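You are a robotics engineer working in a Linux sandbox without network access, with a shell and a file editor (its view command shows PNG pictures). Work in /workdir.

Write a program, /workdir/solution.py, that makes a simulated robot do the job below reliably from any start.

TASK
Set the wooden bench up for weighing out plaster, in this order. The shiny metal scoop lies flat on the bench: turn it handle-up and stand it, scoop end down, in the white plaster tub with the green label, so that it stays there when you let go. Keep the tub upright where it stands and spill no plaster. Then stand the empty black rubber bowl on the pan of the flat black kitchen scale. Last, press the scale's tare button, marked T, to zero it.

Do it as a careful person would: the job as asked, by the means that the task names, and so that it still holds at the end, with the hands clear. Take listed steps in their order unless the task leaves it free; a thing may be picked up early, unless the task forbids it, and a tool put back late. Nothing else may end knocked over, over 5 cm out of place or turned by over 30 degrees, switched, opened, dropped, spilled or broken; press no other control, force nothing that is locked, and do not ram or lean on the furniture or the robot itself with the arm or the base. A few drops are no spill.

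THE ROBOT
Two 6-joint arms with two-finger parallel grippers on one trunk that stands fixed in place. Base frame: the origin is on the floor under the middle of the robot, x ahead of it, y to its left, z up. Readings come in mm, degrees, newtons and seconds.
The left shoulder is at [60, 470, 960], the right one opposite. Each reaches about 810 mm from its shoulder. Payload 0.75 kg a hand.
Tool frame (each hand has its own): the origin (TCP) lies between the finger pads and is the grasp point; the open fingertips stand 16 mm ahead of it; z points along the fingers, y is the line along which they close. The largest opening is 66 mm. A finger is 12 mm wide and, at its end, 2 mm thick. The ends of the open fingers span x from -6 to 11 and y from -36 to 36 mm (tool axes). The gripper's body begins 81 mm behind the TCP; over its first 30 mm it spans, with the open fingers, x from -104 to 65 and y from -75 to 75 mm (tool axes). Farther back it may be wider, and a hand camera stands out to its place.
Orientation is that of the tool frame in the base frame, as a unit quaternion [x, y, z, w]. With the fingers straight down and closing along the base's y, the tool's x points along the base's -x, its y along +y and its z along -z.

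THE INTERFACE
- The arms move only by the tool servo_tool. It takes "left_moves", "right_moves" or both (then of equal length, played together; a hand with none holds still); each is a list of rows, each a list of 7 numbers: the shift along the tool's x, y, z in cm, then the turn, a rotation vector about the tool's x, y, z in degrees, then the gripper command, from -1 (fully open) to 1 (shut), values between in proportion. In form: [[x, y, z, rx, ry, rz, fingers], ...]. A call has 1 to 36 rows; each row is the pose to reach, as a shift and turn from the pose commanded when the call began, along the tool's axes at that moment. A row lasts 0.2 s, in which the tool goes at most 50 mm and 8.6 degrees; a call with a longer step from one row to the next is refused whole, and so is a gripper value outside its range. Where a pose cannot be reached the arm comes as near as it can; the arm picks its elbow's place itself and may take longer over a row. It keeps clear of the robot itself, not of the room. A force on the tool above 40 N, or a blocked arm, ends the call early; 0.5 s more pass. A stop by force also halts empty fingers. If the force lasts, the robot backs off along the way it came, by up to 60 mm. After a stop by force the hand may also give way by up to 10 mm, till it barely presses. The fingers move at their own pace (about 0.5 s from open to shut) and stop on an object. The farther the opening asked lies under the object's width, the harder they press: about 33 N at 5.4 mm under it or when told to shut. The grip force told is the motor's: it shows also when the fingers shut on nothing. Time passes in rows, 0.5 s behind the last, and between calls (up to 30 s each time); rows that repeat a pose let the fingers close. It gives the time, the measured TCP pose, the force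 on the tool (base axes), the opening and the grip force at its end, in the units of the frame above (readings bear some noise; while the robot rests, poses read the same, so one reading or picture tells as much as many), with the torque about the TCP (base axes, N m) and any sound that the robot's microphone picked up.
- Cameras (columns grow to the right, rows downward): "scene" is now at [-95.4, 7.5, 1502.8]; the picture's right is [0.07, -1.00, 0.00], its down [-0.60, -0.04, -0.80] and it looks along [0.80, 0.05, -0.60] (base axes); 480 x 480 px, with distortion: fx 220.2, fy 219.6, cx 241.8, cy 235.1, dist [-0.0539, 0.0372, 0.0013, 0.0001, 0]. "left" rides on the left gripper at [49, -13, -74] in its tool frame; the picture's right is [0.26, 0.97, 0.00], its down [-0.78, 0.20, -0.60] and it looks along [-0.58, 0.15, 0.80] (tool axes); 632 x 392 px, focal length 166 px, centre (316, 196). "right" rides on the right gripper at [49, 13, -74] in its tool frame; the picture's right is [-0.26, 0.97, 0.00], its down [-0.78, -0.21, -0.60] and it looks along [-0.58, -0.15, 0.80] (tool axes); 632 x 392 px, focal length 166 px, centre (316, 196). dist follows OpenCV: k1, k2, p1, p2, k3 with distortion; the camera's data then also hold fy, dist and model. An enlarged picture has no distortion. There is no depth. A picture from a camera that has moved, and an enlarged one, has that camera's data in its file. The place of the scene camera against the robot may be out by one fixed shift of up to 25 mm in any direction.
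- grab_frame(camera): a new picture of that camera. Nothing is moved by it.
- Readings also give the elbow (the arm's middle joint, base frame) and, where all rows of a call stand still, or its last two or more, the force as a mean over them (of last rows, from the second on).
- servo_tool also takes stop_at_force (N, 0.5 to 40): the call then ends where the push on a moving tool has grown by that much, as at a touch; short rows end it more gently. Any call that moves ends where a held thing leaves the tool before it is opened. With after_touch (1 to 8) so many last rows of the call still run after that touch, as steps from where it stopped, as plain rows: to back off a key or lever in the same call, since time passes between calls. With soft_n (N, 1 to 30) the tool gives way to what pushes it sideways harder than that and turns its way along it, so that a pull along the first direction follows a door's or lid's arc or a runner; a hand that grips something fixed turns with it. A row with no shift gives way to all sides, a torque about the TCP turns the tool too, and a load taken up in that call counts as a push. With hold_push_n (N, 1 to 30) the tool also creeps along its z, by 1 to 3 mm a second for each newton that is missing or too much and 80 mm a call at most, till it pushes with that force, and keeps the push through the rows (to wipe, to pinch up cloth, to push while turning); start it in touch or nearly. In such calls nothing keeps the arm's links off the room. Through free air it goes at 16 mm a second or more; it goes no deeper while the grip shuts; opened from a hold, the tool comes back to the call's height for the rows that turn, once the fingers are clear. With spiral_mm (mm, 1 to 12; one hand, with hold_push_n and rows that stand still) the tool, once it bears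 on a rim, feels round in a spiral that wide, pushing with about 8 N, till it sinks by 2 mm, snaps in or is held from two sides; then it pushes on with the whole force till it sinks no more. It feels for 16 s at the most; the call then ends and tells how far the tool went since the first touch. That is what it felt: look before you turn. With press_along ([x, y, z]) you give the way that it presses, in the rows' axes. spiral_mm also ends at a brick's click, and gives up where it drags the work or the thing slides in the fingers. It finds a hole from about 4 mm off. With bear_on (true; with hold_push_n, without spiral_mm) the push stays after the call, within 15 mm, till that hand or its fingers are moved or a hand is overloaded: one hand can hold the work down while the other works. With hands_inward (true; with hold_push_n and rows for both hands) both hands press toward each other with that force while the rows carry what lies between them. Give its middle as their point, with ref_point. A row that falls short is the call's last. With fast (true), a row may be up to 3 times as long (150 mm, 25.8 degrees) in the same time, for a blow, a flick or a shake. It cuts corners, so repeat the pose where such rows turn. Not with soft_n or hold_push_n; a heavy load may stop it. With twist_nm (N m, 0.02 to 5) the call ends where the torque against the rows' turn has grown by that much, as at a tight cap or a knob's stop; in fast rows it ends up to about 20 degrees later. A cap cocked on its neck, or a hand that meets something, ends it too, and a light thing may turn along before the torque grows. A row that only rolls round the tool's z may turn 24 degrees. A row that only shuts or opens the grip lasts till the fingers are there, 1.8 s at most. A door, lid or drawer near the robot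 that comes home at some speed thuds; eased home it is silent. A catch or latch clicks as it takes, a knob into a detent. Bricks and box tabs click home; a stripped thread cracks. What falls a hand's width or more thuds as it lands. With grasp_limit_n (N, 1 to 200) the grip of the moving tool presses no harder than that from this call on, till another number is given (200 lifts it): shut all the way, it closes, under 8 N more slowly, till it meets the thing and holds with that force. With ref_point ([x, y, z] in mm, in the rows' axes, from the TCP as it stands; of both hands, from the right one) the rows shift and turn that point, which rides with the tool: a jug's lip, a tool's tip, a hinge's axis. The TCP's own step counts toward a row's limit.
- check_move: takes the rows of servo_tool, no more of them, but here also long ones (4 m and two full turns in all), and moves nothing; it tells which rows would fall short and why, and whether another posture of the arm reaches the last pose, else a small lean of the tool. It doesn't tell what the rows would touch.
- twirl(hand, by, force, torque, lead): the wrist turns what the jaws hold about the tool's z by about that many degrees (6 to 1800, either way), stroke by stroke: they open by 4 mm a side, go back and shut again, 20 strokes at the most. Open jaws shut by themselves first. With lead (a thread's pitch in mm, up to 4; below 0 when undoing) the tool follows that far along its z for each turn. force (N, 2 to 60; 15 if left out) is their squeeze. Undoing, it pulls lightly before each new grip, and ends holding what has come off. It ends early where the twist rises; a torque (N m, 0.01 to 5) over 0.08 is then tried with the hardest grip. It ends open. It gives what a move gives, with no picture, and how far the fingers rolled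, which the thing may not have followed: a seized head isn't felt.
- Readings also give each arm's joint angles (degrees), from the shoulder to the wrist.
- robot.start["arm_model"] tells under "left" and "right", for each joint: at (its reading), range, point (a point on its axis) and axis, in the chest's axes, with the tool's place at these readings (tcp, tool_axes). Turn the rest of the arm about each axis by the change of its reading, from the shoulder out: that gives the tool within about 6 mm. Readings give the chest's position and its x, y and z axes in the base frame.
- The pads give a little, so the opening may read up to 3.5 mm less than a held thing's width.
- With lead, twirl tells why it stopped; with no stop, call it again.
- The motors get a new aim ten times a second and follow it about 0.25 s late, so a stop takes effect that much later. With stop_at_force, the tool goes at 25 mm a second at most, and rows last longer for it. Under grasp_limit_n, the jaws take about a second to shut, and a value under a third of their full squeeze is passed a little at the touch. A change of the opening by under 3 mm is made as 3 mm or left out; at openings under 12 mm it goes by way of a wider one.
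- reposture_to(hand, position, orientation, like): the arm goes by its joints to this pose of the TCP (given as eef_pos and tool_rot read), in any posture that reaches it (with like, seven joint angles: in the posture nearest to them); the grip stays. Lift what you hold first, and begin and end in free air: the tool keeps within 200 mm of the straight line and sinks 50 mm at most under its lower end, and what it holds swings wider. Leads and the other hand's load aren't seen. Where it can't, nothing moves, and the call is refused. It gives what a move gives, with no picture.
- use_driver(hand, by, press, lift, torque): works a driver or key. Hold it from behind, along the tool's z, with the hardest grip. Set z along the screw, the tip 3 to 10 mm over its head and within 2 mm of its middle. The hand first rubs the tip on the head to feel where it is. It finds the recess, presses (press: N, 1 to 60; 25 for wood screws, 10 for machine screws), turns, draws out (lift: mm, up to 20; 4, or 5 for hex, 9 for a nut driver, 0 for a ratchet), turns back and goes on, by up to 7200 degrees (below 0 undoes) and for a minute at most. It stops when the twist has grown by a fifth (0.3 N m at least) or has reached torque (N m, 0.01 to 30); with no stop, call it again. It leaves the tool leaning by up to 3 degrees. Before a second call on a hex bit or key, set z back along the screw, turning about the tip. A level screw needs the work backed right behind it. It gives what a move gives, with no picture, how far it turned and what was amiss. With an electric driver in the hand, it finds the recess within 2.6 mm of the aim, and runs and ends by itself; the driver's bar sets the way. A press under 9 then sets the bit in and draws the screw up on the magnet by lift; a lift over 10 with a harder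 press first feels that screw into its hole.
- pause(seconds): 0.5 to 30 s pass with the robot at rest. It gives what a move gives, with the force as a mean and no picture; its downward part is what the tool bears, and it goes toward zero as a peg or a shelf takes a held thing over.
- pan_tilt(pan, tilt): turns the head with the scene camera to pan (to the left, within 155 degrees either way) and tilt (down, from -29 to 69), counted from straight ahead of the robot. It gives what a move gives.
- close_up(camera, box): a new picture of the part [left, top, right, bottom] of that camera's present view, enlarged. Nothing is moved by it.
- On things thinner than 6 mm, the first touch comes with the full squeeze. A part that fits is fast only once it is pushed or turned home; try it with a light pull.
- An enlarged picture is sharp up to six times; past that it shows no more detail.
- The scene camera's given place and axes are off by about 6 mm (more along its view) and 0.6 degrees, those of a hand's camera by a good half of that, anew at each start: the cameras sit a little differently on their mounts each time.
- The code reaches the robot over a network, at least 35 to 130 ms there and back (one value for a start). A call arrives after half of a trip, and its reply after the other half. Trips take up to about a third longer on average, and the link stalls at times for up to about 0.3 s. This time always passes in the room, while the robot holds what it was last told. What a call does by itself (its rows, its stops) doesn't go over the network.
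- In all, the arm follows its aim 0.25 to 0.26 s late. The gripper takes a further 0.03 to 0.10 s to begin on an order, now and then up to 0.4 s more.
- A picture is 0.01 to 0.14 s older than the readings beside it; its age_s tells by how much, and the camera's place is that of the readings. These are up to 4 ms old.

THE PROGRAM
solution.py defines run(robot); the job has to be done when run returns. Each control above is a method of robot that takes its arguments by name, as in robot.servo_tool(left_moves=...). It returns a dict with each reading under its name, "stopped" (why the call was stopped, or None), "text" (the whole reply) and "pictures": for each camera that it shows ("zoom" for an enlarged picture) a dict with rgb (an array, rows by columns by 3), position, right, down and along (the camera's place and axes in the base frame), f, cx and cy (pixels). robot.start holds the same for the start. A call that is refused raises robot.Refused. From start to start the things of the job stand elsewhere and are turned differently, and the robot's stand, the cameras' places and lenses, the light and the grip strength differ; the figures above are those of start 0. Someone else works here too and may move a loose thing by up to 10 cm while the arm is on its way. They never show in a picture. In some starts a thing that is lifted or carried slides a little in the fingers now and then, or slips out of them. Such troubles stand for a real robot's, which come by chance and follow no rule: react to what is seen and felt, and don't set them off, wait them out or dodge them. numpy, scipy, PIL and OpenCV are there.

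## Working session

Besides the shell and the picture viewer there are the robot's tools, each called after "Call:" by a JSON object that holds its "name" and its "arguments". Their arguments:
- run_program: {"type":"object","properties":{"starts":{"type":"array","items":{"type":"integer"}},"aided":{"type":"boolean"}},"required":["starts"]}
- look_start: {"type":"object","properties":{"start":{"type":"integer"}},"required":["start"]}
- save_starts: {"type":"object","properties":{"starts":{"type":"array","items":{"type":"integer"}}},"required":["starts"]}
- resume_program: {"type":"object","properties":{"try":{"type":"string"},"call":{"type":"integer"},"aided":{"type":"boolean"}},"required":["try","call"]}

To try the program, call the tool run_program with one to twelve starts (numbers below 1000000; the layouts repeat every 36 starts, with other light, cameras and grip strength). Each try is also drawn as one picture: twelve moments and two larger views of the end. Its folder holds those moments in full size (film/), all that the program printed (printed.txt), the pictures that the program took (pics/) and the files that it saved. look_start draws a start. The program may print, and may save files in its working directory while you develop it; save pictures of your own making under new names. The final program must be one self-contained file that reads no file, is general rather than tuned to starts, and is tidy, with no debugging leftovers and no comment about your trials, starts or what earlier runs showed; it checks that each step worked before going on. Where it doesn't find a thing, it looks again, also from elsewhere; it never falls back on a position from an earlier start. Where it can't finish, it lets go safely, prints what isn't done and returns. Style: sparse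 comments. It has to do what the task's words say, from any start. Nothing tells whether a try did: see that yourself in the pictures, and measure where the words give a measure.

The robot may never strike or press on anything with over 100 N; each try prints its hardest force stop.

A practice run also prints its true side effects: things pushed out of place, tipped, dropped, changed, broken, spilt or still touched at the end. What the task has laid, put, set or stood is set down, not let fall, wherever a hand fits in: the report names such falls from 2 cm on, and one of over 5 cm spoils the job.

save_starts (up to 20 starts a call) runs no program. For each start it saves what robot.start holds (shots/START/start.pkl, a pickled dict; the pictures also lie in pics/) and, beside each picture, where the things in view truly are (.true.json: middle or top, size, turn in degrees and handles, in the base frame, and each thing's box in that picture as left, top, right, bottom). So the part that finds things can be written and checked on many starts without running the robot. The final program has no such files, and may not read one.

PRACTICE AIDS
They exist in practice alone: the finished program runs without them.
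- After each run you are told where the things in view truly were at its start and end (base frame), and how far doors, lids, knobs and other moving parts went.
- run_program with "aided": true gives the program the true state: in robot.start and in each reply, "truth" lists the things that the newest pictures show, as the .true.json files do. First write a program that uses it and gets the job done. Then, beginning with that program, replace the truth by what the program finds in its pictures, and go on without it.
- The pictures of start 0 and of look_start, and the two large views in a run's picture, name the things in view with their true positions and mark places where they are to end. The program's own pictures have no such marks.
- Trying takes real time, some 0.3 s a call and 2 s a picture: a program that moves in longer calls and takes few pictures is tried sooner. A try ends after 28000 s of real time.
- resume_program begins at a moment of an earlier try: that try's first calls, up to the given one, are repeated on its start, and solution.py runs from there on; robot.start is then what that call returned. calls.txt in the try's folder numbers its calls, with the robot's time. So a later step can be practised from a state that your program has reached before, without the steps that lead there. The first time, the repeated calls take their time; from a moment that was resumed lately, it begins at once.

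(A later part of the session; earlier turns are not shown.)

```bash
cd /workdir/dev && ls -la && cat build.sh && cat spy.py && wc -l p*.py
```

```text
total 236
drwxr-xr-x 2 agent agent  4096 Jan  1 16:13 .
drwxr-xr-x 8 agent agent  4096 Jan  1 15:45 ..
-rw-r--r-- 1 agent agent  9252 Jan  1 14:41 aided.py
-rw-r--r-- 1 agent agent   769 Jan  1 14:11 an1.py
-rw-r--r-- 1 agent agent   556 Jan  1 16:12 an2.py
-rw-r--r-- 1 agent agent   193 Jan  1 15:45 build.sh
-rw-r--r-- 1 agent agent  1463 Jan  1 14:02 e1.py
-rw-r--r-- 1 agent agent  1798 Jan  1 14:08 e2.py
-rw-r--r-- 1 agent agent   460 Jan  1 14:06 g1.py
-rw-r--r-- 1 agent agent  2378 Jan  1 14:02 k0.py
-rw-r--r-- 1 agent agent   987 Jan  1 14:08 kin.py
-rw-r--r-- 1 agent agent  3401 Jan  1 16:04 lib.py
-rw-r--r-- 1 agent agent   675 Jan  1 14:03 mont.py
-rw-r--r-- 1 agent agent  2171 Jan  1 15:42 p0_head.py
-rw-r--r-- 1 agent agent  3644 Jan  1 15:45 p1_things.py
-rw-r--r-- 1 agent agent  8872 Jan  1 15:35 p2_old.py
-rw-r--r-- 1 agent agent  8666 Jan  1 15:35 p2_vision.py
-rw-r--r-- 1 agent agent 11516 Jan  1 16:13 p3_arm.py
-rw-r--r-- 1 agent agent  7166 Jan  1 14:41 p4_old.py
-rw-r--r-- 1 agent agent  8713 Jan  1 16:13 p4_plan.py
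-rw-r--r-- 1 agent agent 17903 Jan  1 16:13 p5_job.py
-rw-r--r-- 1 agent agent  1342 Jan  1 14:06 reach.py
-rw-r--r-- 1 agent agent   879 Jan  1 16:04 sf.py
-rw-r--r-- 1 agent agent   839 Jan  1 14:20 show.py
-rw-r--r-- 1 agent agent  3841 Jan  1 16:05 spy.py
-rw-r--r-- 1 agent agent   619 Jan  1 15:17 t1.py
-rw-r--r-- 1 agent agent   768 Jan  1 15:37 t10.py
-rw-r--r-- 1 agent agent   747 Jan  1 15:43 t11.py
-rw-r--r-- 1 agent agent  1255 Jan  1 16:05 t12.py
-rw-r--r-- 1 agent agent  2760 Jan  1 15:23 t2.py
-rw-r--r-- 1 agent agent  1437 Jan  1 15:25 t3.py
-rw-r--r-- 1 agent agent  1018 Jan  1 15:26 t4.py
-rw-r--r-- 1 agent agent  1117 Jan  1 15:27 t5.py
-rw-r--r-- 1 agent agent  1290 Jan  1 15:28 t6.py
-rw-r--r-- 1 agent agent   711 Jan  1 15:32 t7.py
-rw-r--r-- 1 agent agent   876 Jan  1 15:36 t8.py
-rw-r--r-- 1 agent agent   951 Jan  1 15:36 t9.py
-rw-r--r-- 1 agent agent  1530 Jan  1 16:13 t_plan.py
-rw-r--r-- 1 agent agent   210 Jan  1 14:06 truth.py
-rw-r--r-- 1 agent agent   941 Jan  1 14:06 util.py
-rw-r--r-- 1 agent agent   802 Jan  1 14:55 v1.py
-rw-r--r-- 1 agent agent   690 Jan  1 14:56 v2.py
-rw-r--r-- 1 agent agent   795 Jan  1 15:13 v3.py
-rw-r--r-- 1 agent agent  1130 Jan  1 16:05 x1.py
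cd /workdir/dev; cat p0_head.py p1_things.py p2_vision.py p3_arm.py p4_plan.py p5_job.py $@ > ../solution.py; python -m py_compile ../solution.py; python -m pyflakes ../solution.py 2>/dev/null


# ================= DEV ONLY
import pickle, sys, time as _time
np.set_printoptions(precision=1, suppress=True, linewidth=200)
REC, FITS, TRUTH, LOG = [], [], {}, open('log.txt', 'w')
def _where(n=1):
    f, out = sys._getframe(2), []
    while f:
        c = f.f_code.co_name
        if c in ('held_scoop','scoop_stands','close_look','search_scene','search_from','take_scoop','take','put_down','look_at_scale','tare','stand_scoop','set_bowl','views','__init__','survey','let_go','feel','reach','travel','park','withdraw','fingers','search','reposture'):
            out.append(c + (':' + f.f_locals['name'] if 'name' in f.f_locals else ''))
        f = f.f_back
    return '<'.join(out[:n])
def _t(n):
    t = TRUTH.get(n)
    return t and (t.get('centre'), t.get('yaw'), t.get('tilt'), t.get('handles'))
class Spy:
    def __init__(s, r): s.r = r; s.start = r.start; s.Refused = r.Refused; s.n = 0
    def __getattr__(s, n):
        def f(**k):
            s.n += 1
            try: o = getattr(s.r, n)(**k)
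            except s.Refused as e: print('REFUSED', n, e); raise
            for t in o.get('truth', []): TRUTH[t['name']] = t
            ex = [l for l in o['text'].split('\n') if not l.startswith(('clock','left','right','chest','head pan','taken','stops so far')) and 'times; it' not in l and l != 'heard: click']
            if ex: print('   NOTE', s.n, _where(3), str(ex)[:260])
            sd = 'left' if 'left_moves' in k else 'right' if 'right_moves' in k else k.get('hand')
            if sd:
                a = JOB.arms[sd == 'right']; p = tool_pose(o, sd)
                print(s.n, o['clock'], _where(3), sd, p.p, 'w', o[sd + '_width'], 'F', o[sd + '_force'], 'q', o[sd + '_joint angles'], 'click' if 'click' in o['text'] else '', file=LOG, flush=True)
            for name, pic in (o.get('pictures') or {}).items():
                p = {a: b for a, b in pic.items() if a != 'rgb'}; p['png'] = cv2.imencode('.png', pic['rgb'])[1]; pic['id'] = len(REC)
                REC.append(dict(tag=_where(3), call=s.n, cam=k.get('camera'), zoom=name == 'zoom', pic=p, truth=dict(TRUTH),
                                arms={a.side: (a.pose.p, a.pose.R, a.width, a.load and (a.load.held.p, a.load.held.R)) for a in JOB.arms}))
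                print(s.n, o.get('clock'), 'pic', pic['id'], _where(3), 'scoop', _t('flour scoop'), 'tub', _t('plaster tub'), 'bowl', _t('rubber bowl'), file=LOG, flush=True)
            return o
        return f
_fit = fit
def fit(views, look, pose, *a, **k):
    s, p = _fit(views, look, pose, *a, **k)
    name = [n for n in ('SCOOP','SCOOP_UPTURNED','SCOOP_ALOFT','TUB','BOWL','SCALE') if globals()[n] is look][0]
    w = _where(3)
    FITS.append(dict(tag=w, look=name, score=s, pose=(p.p, p.R), prior=(pose.p, pose.R), args=(a, k),
                     views=[dict(id=v.picture['id'], cam=(v.camera.p, v.camera.R), clear=cv2.imencode('.png', v.clear.astype(np.uint8))[1], before=v.before and v.before.picture['id']) for v in views]))
    if not w.startswith('search<'):
        print('      fit', len(FITS) - 1, w, name, round(s, 2), p.p, 'd', p.p - pose.p, rotvec(pose.R.T @ p.R) / DEG, file=LOG, flush=True)
    return s, p
def run(robot):
    global JOB
    JOB = Job(Spy(robot))
    try: JOB.run()
    finally:
        pickle.dump((REC, FITS), open('rec2.pkl', 'wb')); print('calls', JOB.robot.n, 'pics', len(REC), 'clock', JOB.arms[0].reply['clock'], 'cpu', round(_time.process_time()))
_follow = Arm.follow
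LAG = open('lag.txt', 'w')
def follow(self, path, *a, **k):
    q0 = self.q
    r = _follow(self, path, *a, **k)
    np.savetxt(LAG, [[JOB.robot.n, self.side == 'right', r, k.get('free', True), *q0 / DEG, *path[-1] / DEG, *self.joints(self.aim, path[-1]) / DEG, *self.q / DEG, *self.rising, *self.reply[self.side + '_force']]], '%.2f'); LAG.flush()
    return r
Arm.follow = follow
   89 p0_head.py
   84 p1_things.py
  161 p2_old.py
  155 p2_vision.py
  240 p3_arm.py
  152 p4_old.py
  190 p4_plan.py
  380 p5_job.py
 1451 total
```

```bash
cd /workdir/dev && cat p0_head.py p1_things.py
```

```text
"""Stand the scoop in the plaster tub, put the bowl on the scale and tare the scale."""
import itertools
from dataclasses import dataclass, field, replace

import cv2
import numpy as np
from scipy.spatial.transform import Rotation

# Lengths are in mm, angles in radians.
DEG = np.pi / 180
UP = np.array([0.0, 0.0, 1.0])
BENCH_Z = 880.0
# The part of the bench top that the arms can work on.
WORK_LOW, WORK_HIGH = np.array([440.0, -540.0]), np.array([790.0, 540.0])


class Failed(Exception):
    """A step could not be done."""


def unit(v):
    return v / np.linalg.norm(v, axis=-1, keepdims=True)


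def wrap(a):
    return (a + np.pi) % (2 * np.pi) - np.pi


def rot_z(a):
    c, s, o = np.cos(a), np.sin(a), np.zeros(np.shape(a))
    return np.stack([c, -s, o, s, c, o, o, o, o + 1], -1).reshape(np.shape(a) + (3, 3))


def rot_y(a):
    c, s, o = np.cos(a), np.sin(a), np.zeros(np.shape(a))
    return np.stack([c, o, s, o, o + 1, o, -s, o, c], -1).reshape(np.shape(a) + (3, 3))


def rot(vector):
    return Rotation.from_rotvec(vector).as_matrix()


def rotvec(matrix):
    return Rotation.from_matrix(matrix).as_rotvec()


def heading(v):
    return np.arctan2(v[1], v[0])


def frame(y, z):
    return np.stack([np.cross(y, z), y, z], -1)


def pointing(yaw, tilt):
    """Tool axes with the fingers swung out from straight down by tilt, toward yaw."""
    return rot_z(yaw) @ rot_y(np.pi - tilt)


@dataclass
class Pose:
    p: np.ndarray
    R: np.ndarray = field(default_factory=lambda: np.eye(3))

    def __matmul__(self, other):
        return Pose(self.p + self.R @ other.p, self.R @ other.R)

    def __call__(self, points):
        return self.p + np.asarray(points, float) @ self.R.T

    def inverse(self):
        return Pose(-self.R.T @ self.p, self.R.T)

    def shifted(self, by):
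        return Pose(self.p + by, self.R)

    def backed(self, by):
        return self.shifted(-by * self.R[:, 2])

    def level(self):
        return Pose(self.p, rot_z(heading(self.R[:, 0])))

    def apart(self, other):
        return np.linalg.norm(self.p - other.p)

    def angle_to(self, other):
        return np.linalg.norm(rotvec(self.R.T @ other.R))


# ---------------------------------------------------------------- the things

TUB_HEIGHT, BOWL_HEIGHT, RIM_RADIUS, SCALE_HEIGHT = 101.0, 60.0, 63.0, 18.0
PAN = np.array([18.0, 0.0, SCALE_HEIGHT])
DISPLAY = np.array([-86.0, 0.0, SCALE_HEIGHT])
BUTTON = np.array([-86.0, -55.0, SCALE_HEIGHT + 3])


@dataclass
class Shape:
    """An outline of convex parts, and how its inside differs from what is seen around it."""
    parts: list
    greyer: float = 0.0
    lighter: float = 0.0
    newer: float = 0.0
    unlike: float = 0.0
    weight: float = 1.0


def rings(*profile):
    """Circles (radius, z) about the z axis."""
    a = (np.arange(28) + 0.5) * 2 * np.pi / 28
    return np.vstack([np.stack([r * np.cos(a), r * np.sin(a), z + 0 * a], -1) for r, z in profile])


def trough(sections, steps):
    """Points round U-shaped cross-sections (x, half width, rim, bottom), from rim to rim."""
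    a = np.linspace(0, np.pi, steps)
    return np.vstack([np.stack([x + 0 * a, w * np.sign(np.cos(a)) * np.abs(np.cos(a)) ** 0.85,
                                rim + (bottom - rim) * np.abs(np.sin(a)) ** 0.85], -1)
                      for x, w, rim, bottom in sections])


def slab(length, width, corner, *levels):
    points = rings(*((corner, z) for z in levels))
    return points + np.sign(points) * [length / 2 - corner, width / 2 - corner, 0]


# The scoop's origin is on its handle's axis; x runs to the handle's end, z to the open side.
SCOOP_SECTIONS = ((-42, 35, 12, -21), (-110, 36, 14, -24), (-135, 35, 8, -25), (-155, 28, -2, -24),
                  (-166, 14, -11, -21), (-171, 3, -16, -18))
OPEN_SIDE_UP, OPEN_SIDE_DOWN = 25.0, 14.0  # the handle's height over the bench
SCOOP_TIP = np.array([-171.0, 0.0, -17.0])
SCOOP_BODY = trough(SCOOP_SECTIONS, 13)
SCOOP_HANDLE = [np.roll(rings(*profile), 1, axis=1) for profile in
                (((7, -42), (7, -12)), ((7, -12), (9, 15), (9.5, 35), (7.5, 44), (2, 47)))]
SCOOP_HULL = np.vstack([trough(SCOOP_SECTIONS, 4), [47, 0, 0]])
TUB_PARTS = [rings((54.5, 0), (60.5, 96)), rings((RIM_RADIUS, 96), (RIM_RADIUS, TUB_HEIGHT))]
BOWL_PARTS = [rings((55, 0), (59.5, 55)), rings((RIM_RADIUS, 55), (RIM_RADIUS, BOWL_HEIGHT))]
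BOWL_HULL = rings((55, 0), (RIM_RADIUS, BOWL_HEIGHT))[::2]

# The scoop's outer walls mirror the bench, so with its open side up only the rim shows well.
SCOOP = [Shape([trough(SCOOP_SECTIONS, 2), *SCOOP_HANDLE], greyer=0.8, unlike=0.4)]
SCOOP_UPTURNED = [Shape([SCOOP_BODY, *SCOOP_HANDLE], greyer=0.8, unlike=0.4)]
SCOOP_ALOFT = [Shape([SCOOP_BODY, *SCOOP_HANDLE], newer=1.0, unlike=0.2)]
TUB = [Shape(TUB_PARTS, greyer=1.0, lighter=0.6)]
BOWL = [Shape(BOWL_PARTS, lighter=-0.8, unlike=0.7), Shape([rings((56, BOWL_HEIGHT))], lighter=-2.0)]
SCALE = [Shape([slab(219, 170, 20, 10, SCALE_HEIGHT)], greyer=0.8, lighter=-0.4),
         Shape([DISPLAY + slab(24.5, 60.5, 0.1, 0)], lighter=1.0, weight=0.5)]


@dataclass
class Lie:
    """A way for a thing to lie: its look, the score that tells it, and how high and how turned it may be."""
    look: list
    sure: float
    turns: int = 1
    height: float = 0.0
    roll: float = 0.0
    rocking: float = 0.0

    def at(self, x, y, yaw):
        return Pose(np.array([x, y, BENCH_Z + self.height]), rot_z(yaw) @ rot([self.roll, 0, 0]))

    def parts(self, pose):
        return [pose(part) for part in self.look[0].parts]


LIES = {"scale": [Lie(SCALE, 0.45, 24)], "tub": [Lie(TUB, 0.42)], "bowl": [Lie(BOWL, 0.52)],
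        "scoop": [Lie(SCOOP, 0.39, 24, OPEN_SIDE_UP, 0.0, 8.0),
                  Lie(SCOOP_UPTURNED, 0.39, 24, OPEN_SIDE_DOWN, np.pi, 6.0)]}
BOWL_ON_PAN = Lie(BOWL, 0.52, height=SCALE_HEIGHT)
```

```bash
cd /workdir/dev && cat p2_vision.py
```

```text
# ---------------------------------------------------------------- vision

def tone_map(rgb):
    """Greyness (wood has the least), lightness and redness, in steps that tell things apart."""
    red, green, blue = np.log(cv2.GaussianBlur(rgb.astype(np.float32), None, 0.6) + 12).transpose(2, 0, 1)
    return np.dstack([(blue - green) / 0.13, (red + green + blue) / 1.5, (red - green) / 0.13])


@dataclass
class View:
    """One picture, in which things are found by the contrast across their outlines."""
    picture: dict
    camera: Pose
    clear: np.ndarray
    before: "View" = None
    maps: dict = field(default_factory=dict)

    def behind(self, parts):
        """The view with whatever these convex parts cover left out."""
        clear = self.clear.copy()
        for part in parts:
            cv2.fillConvexPoly(clear, cv2.convexHull(self.project(part).astype(np.int32)), 0)
        return replace(self, clear=clear, maps={})

    def aligned(self, seen, pose):
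        """The view with its camera moved so that what was seen lies at the pose."""
        return replace(self, camera=pose @ seen.inverse() @ self.camera)

    def project(self, points):
        local = (points - self.camera.p) @ self.camera.R
        xy = local[..., :2] / np.maximum(local[..., 2:], 5)
        if "dist" in self.picture:
            k1, k2 = self.picture["dist"][:2]
            r2 = np.minimum((xy ** 2).sum(-1, keepdims=True), 3)
            xy = xy * (1 + k1 * r2 + k2 * r2 ** 2)
        return xy * self.picture["f"] + [self.picture["cx"], self.picture["cy"]]

    def box(self, points):
        size, uv = np.array(self.clear.shape[::-1]), self.project(points)
        low = np.clip(uv.min(0), 0, size - 20)
        return [int(v) for v in (*low, *np.clip(uv.max(0), low + 20, size))]

    def tones(self, points, blur):
        """Greyness, lightness, newness and visibility at these points, smoothed over blur mm."""
        if not self.maps:
            tones = tone_map(self.picture["rgb"])
            change = np.zeros_like(tones)
            if self.before is not None:
                change = cv2.GaussianBlur(tones - tone_map(self.before.picture["rgb"]), None, 0.8)
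                change -= np.median(change, axis=(0, 1))
            self.maps["sharp"] = np.dstack([tones[..., :2], 2 * np.tanh((change ** 2).sum(-1)), self.clear])
        depth = (points.reshape(-1, 3)[::7].mean(0) - self.camera.p) @ self.camera.R[:, 2]
        level = int(np.clip(round(2 * np.log2(blur * self.picture["f"] / max(depth, 60))), -2, 8))
        if level not in self.maps:
            self.maps[level] = cv2.GaussianBlur(self.maps["sharp"], None, 2 ** (level / 2))
        uv = self.project(points).astype(np.float32).reshape(-1, points.shape[-2], 2)
        return cv2.remap(self.maps[level], uv, None, cv2.INTER_LINEAR).reshape(points.shape[:-1] + (4,))

    def outline(self, shape, pose, count):
        """Points on the outline and their outward directions, in the thing's axes."""
        eye, hulls, loops = pose.inverse()(self.camera.p), [], []
        for part in shape.parts:
            uv = self.project(pose(part)).astype(np.float32)
            order = cv2.convexHull(uv, returnPoints=False)[:, 0]
            corners = part[np.append(order, order[0])]
            lengths = np.linalg.norm(np.diff(unit(corners - eye), axis=0), axis=1)
            hulls.append(uv[order])
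            loops.append((corners, np.append(0, np.cumsum(lengths))))
        spacing, points, out = sum(marks[-1] for _, marks in loops) / count, [], []
        for corners, marks in loops:
            at = np.arange(spacing / 2, marks[-1], spacing)
            points.append(np.stack([np.interp(at, marks, column) for column in corners.T], -1))
            out.append(unit(np.cross(np.diff(corners, axis=0)[np.searchsorted(marks, at) - 1], points[-1] - eye)))
        points, out = np.vstack(points), np.vstack(out)
        beside, free = self.project(pose(points + 1.5 * out)), np.ones(len(points), bool)
        for hull in hulls:
            sides, spokes = np.roll(hull, -1, 0) - hull, beside[:, None] - hull
            free &= (sides[:, 0] * spokes[..., 1] < sides[:, 1] * spokes[..., 0]).any(1)
        return points[free], out[free]

    def contrast(self, look, pose, least, reach=2.5, shifts=np.zeros((1, 3)), turns=np.eye(3), count=150):
        """How well the outline matches, up to 1, with the pose shifted and turned in its own axes.

        The score drops where less than the share `least` of the outline is in sight.
        """
        p, R = pose(shifts)[:, None], (pose.R @ turns).swapaxes(-1, -2)
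        score, weight = np.zeros((2, len(shifts)))
        for shape in look:
            points, out = self.outline(shape, pose, count * shape.weight)
            if len(points):
                inside, outside = (self.tones(p + (points + s * reach * out) @ R, 0.6 * reach) for s in (-1, 1))
                step, seen = (inside - outside)[..., :3], (inside[..., 3] * outside[..., 3]) ** 2
                match = (1 - shape.unlike) * np.tanh(step @ [shape.greyer, shape.lighter, shape.newer])
                match += shape.unlike * np.tanh(2 * np.abs(step[..., 1]))
                score += shape.weight * (seen * match).mean(-1)
                weight += shape.weight * seen.mean(-1)
        return score / np.maximum(weight, least * sum(shape.weight for shape in look))


def fit(views, look, pose, spread, coarse=8.0, least=0.4):
    """Score and pose of the best match near the pose; spread is in mm and degrees, in the thing's axes."""
    random = np.random.default_rng(0)
    spread = np.multiply(spread, [1, 1, 1, DEG, DEG, DEG])
    mean, scatter, now = np.zeros(6), np.eye(6), pose
    for reach in np.clip(np.geomspace(1.4 * coarse, 1.2, 14), 1.5, coarse):
        tries = random.multivariate_normal(mean, scatter, 400)
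        turns = rot(mean[3:] * spread[3:]).T @ rot(tries[:, 3:] * spread[3:])
        shifts = ((tries - mean) * spread)[:, :3] @ pose.R.T @ now.R
        merit = np.mean([view.contrast(look, now, least, reach, shifts, turns) for view in views], 0)
        best = tries[np.argsort(merit - 0.02 * np.log1p(tries ** 2).sum(1))[-32:]]
        mean, scatter = best.mean(0), 0.3 * scatter + 0.9 * np.cov(best.T)
        now = pose @ Pose(mean[:3] * spread[:3], rot(mean[3:] * spread[3:]))
    return np.mean([view.contrast(look, now, least) for view in views]), now


def settle(view, lie, near, within, loose=False, least=0.4):
    """Fit a thing that lies near a pose. A hand's camera is loose: off in height and tilt as well."""
    tilt = 3.0 if loose else 0.0
    spread = [within, within, 2 * tilt, max(tilt, lie.rocking), tilt, 7.0 if lie.turns > 1 else 0.0]
    return fit([view], lie.look, lie.at(*near.p[:2], heading(near.R[:, 0])), spread, max(6.0, within / 2), least)


def search(view, lie, low, high, loose=False):
    """Score and pose of the best match for a thing lying anywhere between two corners on the bench."""
    grid = np.array([(x, y, 0.0) for x in range(-55, 60, 10) for y in range(-55, 60, 10)])
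    xs, ys = (np.arange(a + 60, b + 1, 120) for a, b in zip(low[:2], high[:2]))
    found = []
    for x, y, turn in itertools.product(xs, ys, range(lie.turns)):
        pose = lie.at(x, y, 2 * np.pi * turn / lie.turns)
        scores = view.contrast(lie.look, pose, 0.8, 8.0, grid @ pose.R, count=60)
        found.append((scores.max(), pose.shifted(grid[scores.argmax()])))
    leads = []
    for _, pose in sorted(found, key=lambda entry: -entry[0]):
        if len(leads) < 4 and all(pose.apart(lead) > 40 or pose.angle_to(lead) > 40 * DEG for lead in leads):
            leads.append(pose)
    return max((settle(view, lie, lead, 10.0, loose, 0.7) for lead in leads), key=lambda entry: entry[0])


def shows_zero(view, scale):
    """Whether the display holds one digit before its unit, and that digit is a ring."""
    step = 0.25
    right, down = np.meshgrid(np.arange(-27, 27, step), np.arange(-10, 10, step))
    light = view.tones(scale(DISPLAY + np.dstack([-down, -right, 0 * down])), 0.3)[..., 1]
    ink = np.percentile(light, 85, axis=0) - light
    ink = np.maximum(ink, np.percentile(light, 85, axis=1, keepdims=True) - light)
    ink /= max(np.percentile(ink, 98), 0.2)
    stats = cv2.connectedComponentsWithStats((ink > 0.5).astype(np.uint8))[2][1:]
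    glyphs = sorted(tuple(row[:4]) for row in stats if row[4] * step ** 2 > 6)
    if len(glyphs) != 2 or not 6 < glyphs[0][2] * step < 13:
        return False
    x, y, w, h = glyphs[0]
    waist = ink[y + 2 * h // 5:y + 3 * h // 5, x:x + w].mean(0)
    return min(waist[:w // 3].max(), waist[-w // 3:].max()) > waist[w // 2] + 0.3
```

```bash
cd /workdir/dev && cat p3_arm.py
```

```text
# ---------------------------------------------------------------- arms

UPPER_ARM, FOREARM, HAND = 305.9, 300.0, 200.0
JOINT_ZERO = np.array([0, 11.3, -11.3, 0, 0, 0]) * DEG
JOINT_LOW = np.array([-170, -60, 0, -168, -100, -170]) * DEG
JOINT_HIGH = np.array([170, 78, 150, 168, 121, 170]) * DEG
# Friction and weight leave each joint this far off its command as it falls or rises (at 500 mm of reach).
LAG = np.array([[0.15, 2.6, 0.8, 0.3, 0.25, 0.17], [-0.15, 0.45, -0.05, -0.2, -0.2, -0.2]]) * DEG
WIDEST = 66.0


def hand_points(opening):
    """Points on the hull of the hand in tool axes; the first four are the fingertips."""
    w = opening / 2
    points = [(x, s * (w + out), z)
              for out, z, xs in ((2, 16, (-6, 11)), (20, -20, (-12, 16)), (42, -52, (-18, 20)))
              for x in xs for s in (-1, 1)]
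    points += [(x, y, z) for x in (-40, 0, 40) for y in (-75, -38, 0, 38, 75) for z in (-81, -115)]
    points += [(x, y, z) for x in (-104, -72, 65) for y in (-35, 0, 35) for z in (-81, -115)]
    points += [(55, -15, -62), (55, 15, -62)]
    points += [(45 * np.cos(a), 45 * np.sin(a), z) for a in np.arange(8) * 45 * DEG for z in (-160, -215)]
    return np.array(points, float)


def finger_parts(opening):
    """A convex part round each finger, in tool axes."""
    sections = ((18, 7, 2), (-15, 13, 17), (-30, 14, 35), (-45, 19, 36), (-62, 21, 36))
    return [np.array([(x, s * (opening / 2 + out), z) for z, half, thick in sections
                      for x in (-half, half) for out in (-1, thick)]) for s in (-1, 1)]


def hand_parts(opening):
    return finger_parts(opening) + [hand_points(opening)[12:]]


def clearance(points, posts):
    """Least distance of each set of points from the bench and from posts (x, y, radius, top)."""
    gap = points[..., 2] - BENCH_Z
    for x, y, radius, top in posts:
        side = np.hypot(points[..., 0] - x, points[..., 1] - y) - radius
        over = points[..., 2] - top
        outside = np.hypot(np.maximum(side, 0), np.maximum(over, 0))
        gap = np.minimum(gap, outside + np.minimum(np.maximum(side, over), 0))
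    return gap.min(-1)


def tool_pose(reply, side):
    return Pose(np.array(reply[side + "_eef_pos"], float), Rotation.from_quat(reply[side + "_tool_rot"]).as_matrix())


@dataclass
class Load:
    """A thing in the hand: its hull, its pose in tool axes, where it came from and the opening that frees it."""
    hull: np.ndarray
    held: Pose
    source: Pose
    opening: float


class Arm:
    """One arm, moved along joint paths with the lag of its soft joints fed forward."""

    def __init__(self, robot, side):
        self.robot, self.side = robot, side
        start = robot.start
        self.shoulder = np.add(start["chest position"], start["arm_model"][side]["point"][1])
        self.signs = np.array([-1, 1, 1, -1, 1, -1]) if side == "left" else np.ones(6)
        self.load = None
        self.read(start)
        self.aim = self.pose
        self.aim_known = False
        self.rising = np.zeros(6, int)
        self.extra_lag = np.zeros((2, 6))
        self.opening = WIDEST

    def read(self, reply):
        side = self.side
        self.reply = reply
        self.pose = tool_pose(reply, side)
        self.q = np.delete(reply[side + "_joint angles"], 2) * self.signs * DEG + JOINT_ZERO
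        self.width = reply[side + "_width"]
        if self.load and self.width < 1:
            self.load = None
            raise Failed(f"the {side} hand has lost its hold")

    def forward(self, q):
        upper = rot_z(q[..., 0]) @ rot_y(q[..., 1])
        fore = upper @ rot_y(q[..., 2])
        tool = fore @ rot_z(q[..., 3]) @ rot_y(q[..., 4]) @ rot_z(q[..., 5])
        return self.shoulder + UPPER_ARM * upper[..., 2] + FOREARM * fore[..., 2] + HAND * tool[..., 2], tool

    def stretch(self, pose):
        return np.linalg.norm(pose.backed(HAND).p - self.shoulder)

    def joints(self, pose, near=None):
        """Elbow-up joint angles, with the wrist bent forward or as near to `near` as can be."""
        wrist = pose.backed(HAND).p - self.shoulder
        span = min(np.linalg.norm(wrist), UPPER_ARM + FOREARM - 1.5)
        yaw, slope = heading(wrist), np.arccos(unit(wrist)[2])
        inner, outer = (np.arccos((a * a + span * span - b * b) / (2 * a * span))
                        for a, b in ((UPPER_ARM, FOREARM), (FOREARM, UPPER_ARM)))
        m = (rot_z(yaw) @ rot_y(slope + outer)).T @ pose.R
        q = np.array([yaw, slope - inner, inner + outer, np.arctan2(m[1, 2], m[0, 2]),
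                      np.arccos(np.clip(m[2, 2], -1, 1)), np.arctan2(m[2, 1], -m[2, 0])])
        if near is None:
            return q
        options = [near + wrap(c - near) for c in (q, q * [1, 1, 1, 1, -1, 1] + [0, 0, 0, np.pi, 0, np.pi])]
        return min(options, key=lambda c: np.abs(c - near).sum())

    def strain(self, *poses):
        """How awkward these poses are to pass through in turn: 0 if easy, inf if out of reach."""
        cost, q = 0.0, None
        for pose in poses:
            q, stretch = self.joints(pose, q), self.stretch(pose)
            margin = np.minimum(q - JOINT_LOW, JOINT_HIGH - q)[3:].min()
            if stretch > 598 or margin < 0:
                return np.inf
            cost = max(cost, max(0, (stretch - 565) / 15) ** 2 + max(0, 2 - margin / (7 * DEG)) ** 2
                       + max(0, 4 - abs(q[4]) / (7 * DEG)) ** 2)
        return cost

    def commands(self, path):
        """What to ask of the joints so that they pass along the path."""
        furthest = self.q
        for q in path:
            turned = np.where(self.rising, furthest - q, q - furthest) > 0.2 * DEG
            self.rising = self.rising ^ turned
            furthest = np.where(turned, q, np.where(self.rising, np.maximum(furthest, q), np.minimum(furthest, q)))
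            reach = UPPER_ARM * np.sin(q[1]) + FOREARM * np.sin(q[1] + q[2])
            lag = self.rising.choose(LAG + self.extra_lag) * [1, reach / 500, 1, 1, 1, 1]
            yield np.clip(q - lag, JOINT_LOW, JOINT_HIGH)

    def follow(self, path, step=30.0, turn=6.0, free=True):
        """Run along the joint path. False if a force ended the move early."""
        begin, poses = self.q, [self.aim]
        for p, R in zip(*self.forward(np.array(list(self.commands(path))))):
            last = poses[-1]
            spin = rotvec(last.R.T @ R)
            n = int(max(np.linalg.norm(p - last.p) / step, np.linalg.norm(spin) / (turn * DEG))) + 1
            poses += [Pose(last.p + (p - last.p) * k / n, last.R @ rot(spin * k / n)) for k in range(1, n + 1)]
        poses = poses[1:] + poses[-1:]
        if not all(self.send(poses[i:i + 35]) for i in range(0, len(poses), 35)):
            return False
        miss = self.q - path[-1]
        if np.abs(miss).max() > 4 * DEG:
            self.aim_known = False
        elif free:
            learn = (np.abs(self.q - begin) > 0.5 * DEG) * np.array([1, 1, 1, 0, 0, 0])
            self.extra_lag[self.rising, range(6)] += 0.35 * learn * np.clip(miss, -0.6 * DEG, 0.6 * DEG)
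        return True

    def send(self, poses):
        back = self.aim.inverse()
        grip = 1 - 2 * self.opening / WIDEST
        rows = [[*(step.p / 10), *(rotvec(step.R) / DEG), grip] for step in (back @ pose for pose in poses)]
        reply = self.robot.servo_tool(**{self.side + "_moves": np.array(rows).tolist()})
        self.aim = tool_pose(reply, self.side) if reply["stopped"] else poses[-1]
        self.read(reply)
        return not reply["stopped"]

    def reposture(self, q):
        """Go to these joints by an absolute move, after which the commanded pose is known."""
        p, R = self.forward(q)
        like = np.insert((q - JOINT_ZERO) * self.signs / DEG, 2, 0)
        self.read(self.robot.reposture_to(hand=self.side, position=p.tolist(), like=like.tolist(),
                                          orientation=Rotation.from_matrix(R).as_quat().tolist()))
        self.aim, self.aim_known = Pose(p, R), not self.reply["stopped"]

    def fingers(self, opening):
        self.opening = opening
        self.send([self.aim] * 3)

    def release(self, opening):
        self.load = None
        self.fingers(opening)

    def line(self, goal, step=20.0):
        begin, spin = self.pose, rotvec(self.pose.R.T @ goal.R)
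        n = int(max(np.linalg.norm(goal.p - begin.p) / (0.8 * step), np.linalg.norm(spin) / (4 * DEG))) + 1
        path = [self.q]
        for k in range(1, n + 1):
            between = Pose(begin.p + (goal.p - begin.p) * k / n, begin.R @ rot(spin * k / n))
            path.append(self.joints(between, path[-1]))
        return self.follow(path[1:])

    def reach(self, goal, within=4.0):
        """Go straight to the goal and work off what the joints fall short by."""
        for _ in range(3):
            if not (self.line(goal) or self.line(goal)):
                raise Failed(f"the {self.side} hand has met something")
            if self.pose.apart(goal) < within:
                break

    def feel(self, goal, beyond, step=6.0, lag=9.0):
        """Creep down to the goal and on, till something clicks or the soft arm lags behind. Tells if it did."""
        for height in np.arange(self.pose.p[2] - goal.p[2] - step, -beyond - step / 2, -step):
            target = goal.shifted(height * UP)
            # Friction alone can pass for a force on a stretched arm, so one stop is not yet a touch.
            moved = any(self.follow([self.joints(target, self.q)], step=5.0, free=False) for _ in range(2))
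            if not moved or self.pose.p[2] - target.p[2] > lag or self.heard("click"):
                return True
        return False

    def heard(self, sound):
        return any(line.startswith("heard") and sound in line for line in self.reply["text"].splitlines())

    def travel(self, goal, posts):
        """Swing over to the goal, arching as high as it takes to clear the posts."""
        points = hand_points(max(self.width, self.opening))
        if self.load:
            points = np.vstack([points, self.load.held(self.load.hull)])
        q = self.joints(goal)
        for _ in range(2):
            if not self.aim_known:
                self.reposture(self.q)
            if self.follow(self.arch(q, posts, points)) and self.aim_known:
                return
        raise Failed(f"the {self.side} arm is held up on its way")

    def arch(self, goal, posts, points):
        def path(n, raised, folded):
            t = np.linspace(0, 1, n + 1)[:, None]
            bump = np.sin(np.pi * t) * np.array([0, -raised, folded, 0, 0, 0])
            return self.q + (goal - self.q) * t * t * (3 - 2 * t) + bump

        def cost(shape):
            p, R = self.forward(path(24, *shape))
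            swept = p[:, None] + points @ R.transpose(0, 2, 1)
            gaps = clearance(swept, posts)
            wanted = np.minimum(45, np.minimum(gaps[0] + 4 * np.arange(25), gaps[-1] + 4 * np.arange(25)[::-1]))
            beyond = swept[..., 0].max() - swept[[0, -1], :, 0].max()
            return max(0, (wanted - gaps).max()) + 0.3 * max(0, beyond) + (shape[0] + abs(shape[1])) / (8 * DEG)

        shape = min(itertools.product(np.arange(0, 50, 5) * DEG, np.arange(-20, 41, 10) * DEG), key=cost)
        p, R = self.forward(path(24, *shape))
        pace = max(np.linalg.norm(np.diff(p, axis=0), axis=1).max() / 28,
                   np.linalg.norm(rotvec(R[:-1].transpose(0, 2, 1) @ R[1:]), axis=1).max() / (5.5 * DEG))
        return path(int(24 * pace) + 2, *shape)[1:]
```

```bash
cd /workdir/dev && cat p4_plan.py
```

```text
# ---------------------------------------------------------------- planning

SCOOP_UPRIGHT = rot_y(-96 * DEG)
OVER_TUB, IN_TUB = TUB_HEIGHT + 28, 4.0
BOWL_OPENING = 48.0


def cheapest(options):
    """The first-ranked of tuples that begin with a cost."""
    return min(options, key=lambda option: option[0], default=(np.inf, None))


def crowding(poses, points, posts, wanted=25.0):
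    """A cost for coming nearer than wanted to the bench or the posts, or for reaching past the work area."""
    placed = np.vstack([pose(points) for pose in poses])
    gap = clearance(placed, posts)
    if gap < 4:
        return np.inf
    return max(0, (wanted - gap) / 7) ** 2 + max(0, (placed[:, 0].max() - WORK_HIGH[0]) / 15) ** 2


def standing_pose(tub, held, bearing, height):
    """The tool, pointing along the bearing, that holds the scoop upright with its tip this high in the tub."""
    grip = held.inverse()
    turn = rot_z(bearing - heading((SCOOP_UPRIGHT @ grip.R)[:, 2]))
    R = turn @ SCOOP_UPRIGHT
    return Pose(tub.p + turn @ [19, 0, height] - R @ SCOOP_TIP, R) @ grip


def plan_standing(arm, tub, held, posts):
    """Cost and bearing of the best way to stand the scoop in the tub."""
    best = (np.inf, 0.0)
    for swing in np.arange(-50, 31, 5) * DEG:
        bearing = heading(tub.p - arm.shoulder) + np.sign(arm.shoulder[1]) * swing
        over, down = (standing_pose(tub, held, bearing, height) for height in (OVER_TUB, IN_TUB))
        cost = arm.strain(over, down) + abs(swing + 25 * DEG) / (20 * DEG)
        if cost < best[0]:
            best = min(best, (cost + crowding([down], hand_points(50), posts), bearing))
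    return best


def plan_watch(arm, tub):
    """A pose from which the hand's camera sees the tub from the side, across the scene camera's view."""
    options = []
    for bearing, distance in itertools.product(np.arange(30, 101, 5) * DEG, range(220, 471, 25)):
        yaw = -np.sign(arm.shoulder[1]) * bearing
        tool = Pose(tub.p + rot_z(yaw) @ [-distance, 0, 230], pointing(yaw, 65 * DEG))
        cost = arm.strain(tool) + ((bearing - 75 * DEG) / (15 * DEG)) ** 2 + ((distance - 250) / 80) ** 2
        options.append((cost, tool))
    return cheapest(options)[1]


@dataclass
class HandleGrip:
    """A grip on the lying scoop's handle, pitched toward the scoop end and leaning about the handle."""
    pitch: float
    lean: float = 0.0
    widths = (9.0, 24.0)

    @property
    def opening(self):
        return float(np.interp(abs(self.lean), [0, 35 * DEG], [50, 36]))

    def on(self, scoop):
        R = scoop.level().R @ rot([self.lean, 0, 0]) @ pointing(0.0, -self.pitch)
        height = OPEN_SIDE_UP if scoop.R[2, 2] > 0 else OPEN_SIDE_DOWN
        room = height - 3 + (hand_points(self.opening)[:4] @ R[2]).min()
        # The neck holds best; a hand that leans over the scoop end needs more room.
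        along = np.interp(self.pitch, [-15 * DEG, 5 * DEG], [-19, -22]) if self.pitch > -17 * DEG else 8
        return Pose(scoop([along, 0, 0]), R).backed(max(room / R[2, 2], -6))

    def hover(self, scoop):
        return self.on(scoop).backed(50)

    def looks(self, scoop):
        return [self.on(scoop).backed(back).shifted(-ahead * scoop.R[:, 0])
                for back in (90, 70, 110) for ahead in (70, 40, 0)]

    def cost(self, arm, scoop, posts):
        poses = [self.on(scoop), self.hover(scoop)]
        cost = arm.strain(*poses) + (self.lean / (14 * DEG)) ** 2
        return cost + crowding(poses, hand_points(self.opening)[8:], posts) if cost < np.inf else cost


@dataclass
class WallGrip:
    """A grip on the bowl's wall, swung along the wall and leaning out from it."""
    azimuth: float
    swing: float
    lean: float
    flip: float
    widths = (1.0, 12.0)
    opening = BOWL_OPENING

    def on(self, bowl):
        out = rot_z(self.azimuth)[:, 0]
        down = -np.cos(self.lean) * UP - np.sin(self.lean) * out
        across = np.cos(self.lean) * out - np.sin(self.lean) * UP
        return Pose(bowl(56 * out + (BOWL_HEIGHT - 14) * UP), frame(self.flip * across, rot(across * self.swing) @ down))

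    def hover(self, bowl):
        return self.on(bowl).backed(25).shifted(30 * UP)

    def looks(self, bowl):
        return [self.hover(bowl).backed(back).shifted(up * UP) for back in (45, 25, 65) for up in (10, 0)]

    def cost(self, arm, bowl, posts):
        poses = [self.on(bowl), self.hover(bowl)]
        cost = arm.strain(*poses) + (self.swing / (25 * DEG)) ** 2 + ((self.lean - 6 * DEG) / (8 * DEG)) ** 2
        if cost == np.inf:
            return cost
        cost += (arm.joints(poses[0])[5] / (150 * DEG)) ** 2
        return cost + crowding(poses, hand_points(self.opening)[4:], posts, 30)


def plan_scoop(arm, scoop, tub, posts):
    """Cost and grip of the best way to take the scoop so that it can go straight into the tub."""
    best = (np.inf, None)
    for pitch in np.arange(0, 36, 5) * DEG:
        standing = plan_standing(arm, tub, HandleGrip(pitch).on(scoop).inverse() @ scoop, posts)[0]
        standing += abs(pitch - 20 * DEG) / (20 * DEG)
        if standing < best[0]:
            grips = [HandleGrip(pitch, lean) for lean in np.arange(-25, 26, 5) * DEG]
            best = cheapest([best] + [(standing + grip.cost(arm, scoop, posts), grip) for grip in grips])
    return best


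def plan_any_grip(arm, scoop, posts):
    grips = [HandleGrip(pitch * DEG, lean * DEG) for pitch in range(-35, 41, 5) for lean in range(-40, 41, 5)]
    return cheapest((grip.cost(arm, scoop, posts) + (grip.pitch / (20 * DEG)) ** 2, grip) for grip in grips)


def free_places(arm, posts, hull, turn):
    """Costs and poses for putting the arm's load down on the bench, turned by steps from how it lay."""
    source, grip = arm.load.source, arm.load.held.inverse()
    for x, y, yaw in itertools.product(range(500, 651, 25), range(-300, 301, 50), np.arange(-np.pi, np.pi, turn)):
        place = Pose(np.array([x, source.p[1] + y, source.p[2]]), rot_z(yaw) @ source.R)
        points, tool = place(hull), place @ grip
        if (points[:, :2] > WORK_LOW + 35).all() and (points[:, :2] < WORK_HIGH - 35).all():
            cost = arm.strain(tool, tool.backed(50)) + abs(yaw) / (90 * DEG) + place.apart(source) / 150
            if cost < 8:
                cost += crowding([tool], hand_points(50)[8:], posts, 35)
                yield cost + crowding([place.shifted(45 * UP)], hull, posts, 45), place


def plan_laying(arm, tub, posts):
    """A place to lay the held scoop down in, from which it can go straight into the tub."""
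    options = [(cost + HandleGrip(15 * DEG).cost(arm, place, posts), place)
               for cost, place in free_places(arm, posts, SCOOP_HULL, 20 * DEG)]
    for cost, place in sorted(options, key=lambda option: option[0])[:6]:
        if cost + plan_scoop(arm, place, tub, posts)[0] < np.inf:
            return place
    raise Failed("there is no place to lay the scoop down for a better grip")


def plan_setting(arm, spot, held, posts):
    """Cost and tool pose of the best way to stand the held bowl on the spot."""
    best = (np.inf, None)
    for yaw in np.arange(0, 360, 15) * DEG:
        tool = Pose(spot, rot_z(yaw)) @ held.inverse()
        poses = [tool, tool.shifted(35 * UP), tool.backed(25).shifted(35 * UP)]
        cost = arm.strain(*poses) + (arm.joints(tool)[5] / (150 * DEG)) ** 2
        if cost < best[0]:
            best = cheapest([best, (cost + crowding(poses, hand_points(BOWL_OPENING)[4:], posts, 30), tool)])
    return best


def plan_bowl(arm, bowl, spot, posts):
    """Cost and grip of the best way to take the bowl to the spot."""
    grips = itertools.starmap(WallGrip, itertools.product(
        np.arange(0, 360, 10) * DEG, np.arange(-50, 51, 10) * DEG, np.array([6, 12, 18]) * DEG, (1, -1)))
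    options = [(grip.cost(arm, bowl, posts), grip) for grip in grips if arm.stretch(grip.on(bowl)) < 598]
    best = (np.inf, None)
    for cost, grip in sorted(options, key=lambda option: option[0])[:30]:
        if cost < best[0]:
            held = grip.on(bowl).inverse() @ bowl
            best = cheapest([best, (cost + plan_setting(arm, spot, held, posts)[0], grip)])
    return best


def plan_press(arm, button, posts):
    """Cost and tool pose with the shut fingertips on the button."""
    options = []
    for tilt, roll in itertools.product(np.arange(0, 41, 5) * DEG, np.arange(-60, 61, 30) * DEG):
        tool = Pose(button, pointing(heading(button - arm.shoulder), tilt) @ rot_z(roll)).backed(16)
        cost = arm.strain(tool, tool.shifted(100 * UP)) + (tilt / (10 * DEG)) ** 2 + abs(roll)
        options.append((cost + crowding([tool], hand_points(0)[4:], posts), tool))
    return cheapest(options)
```

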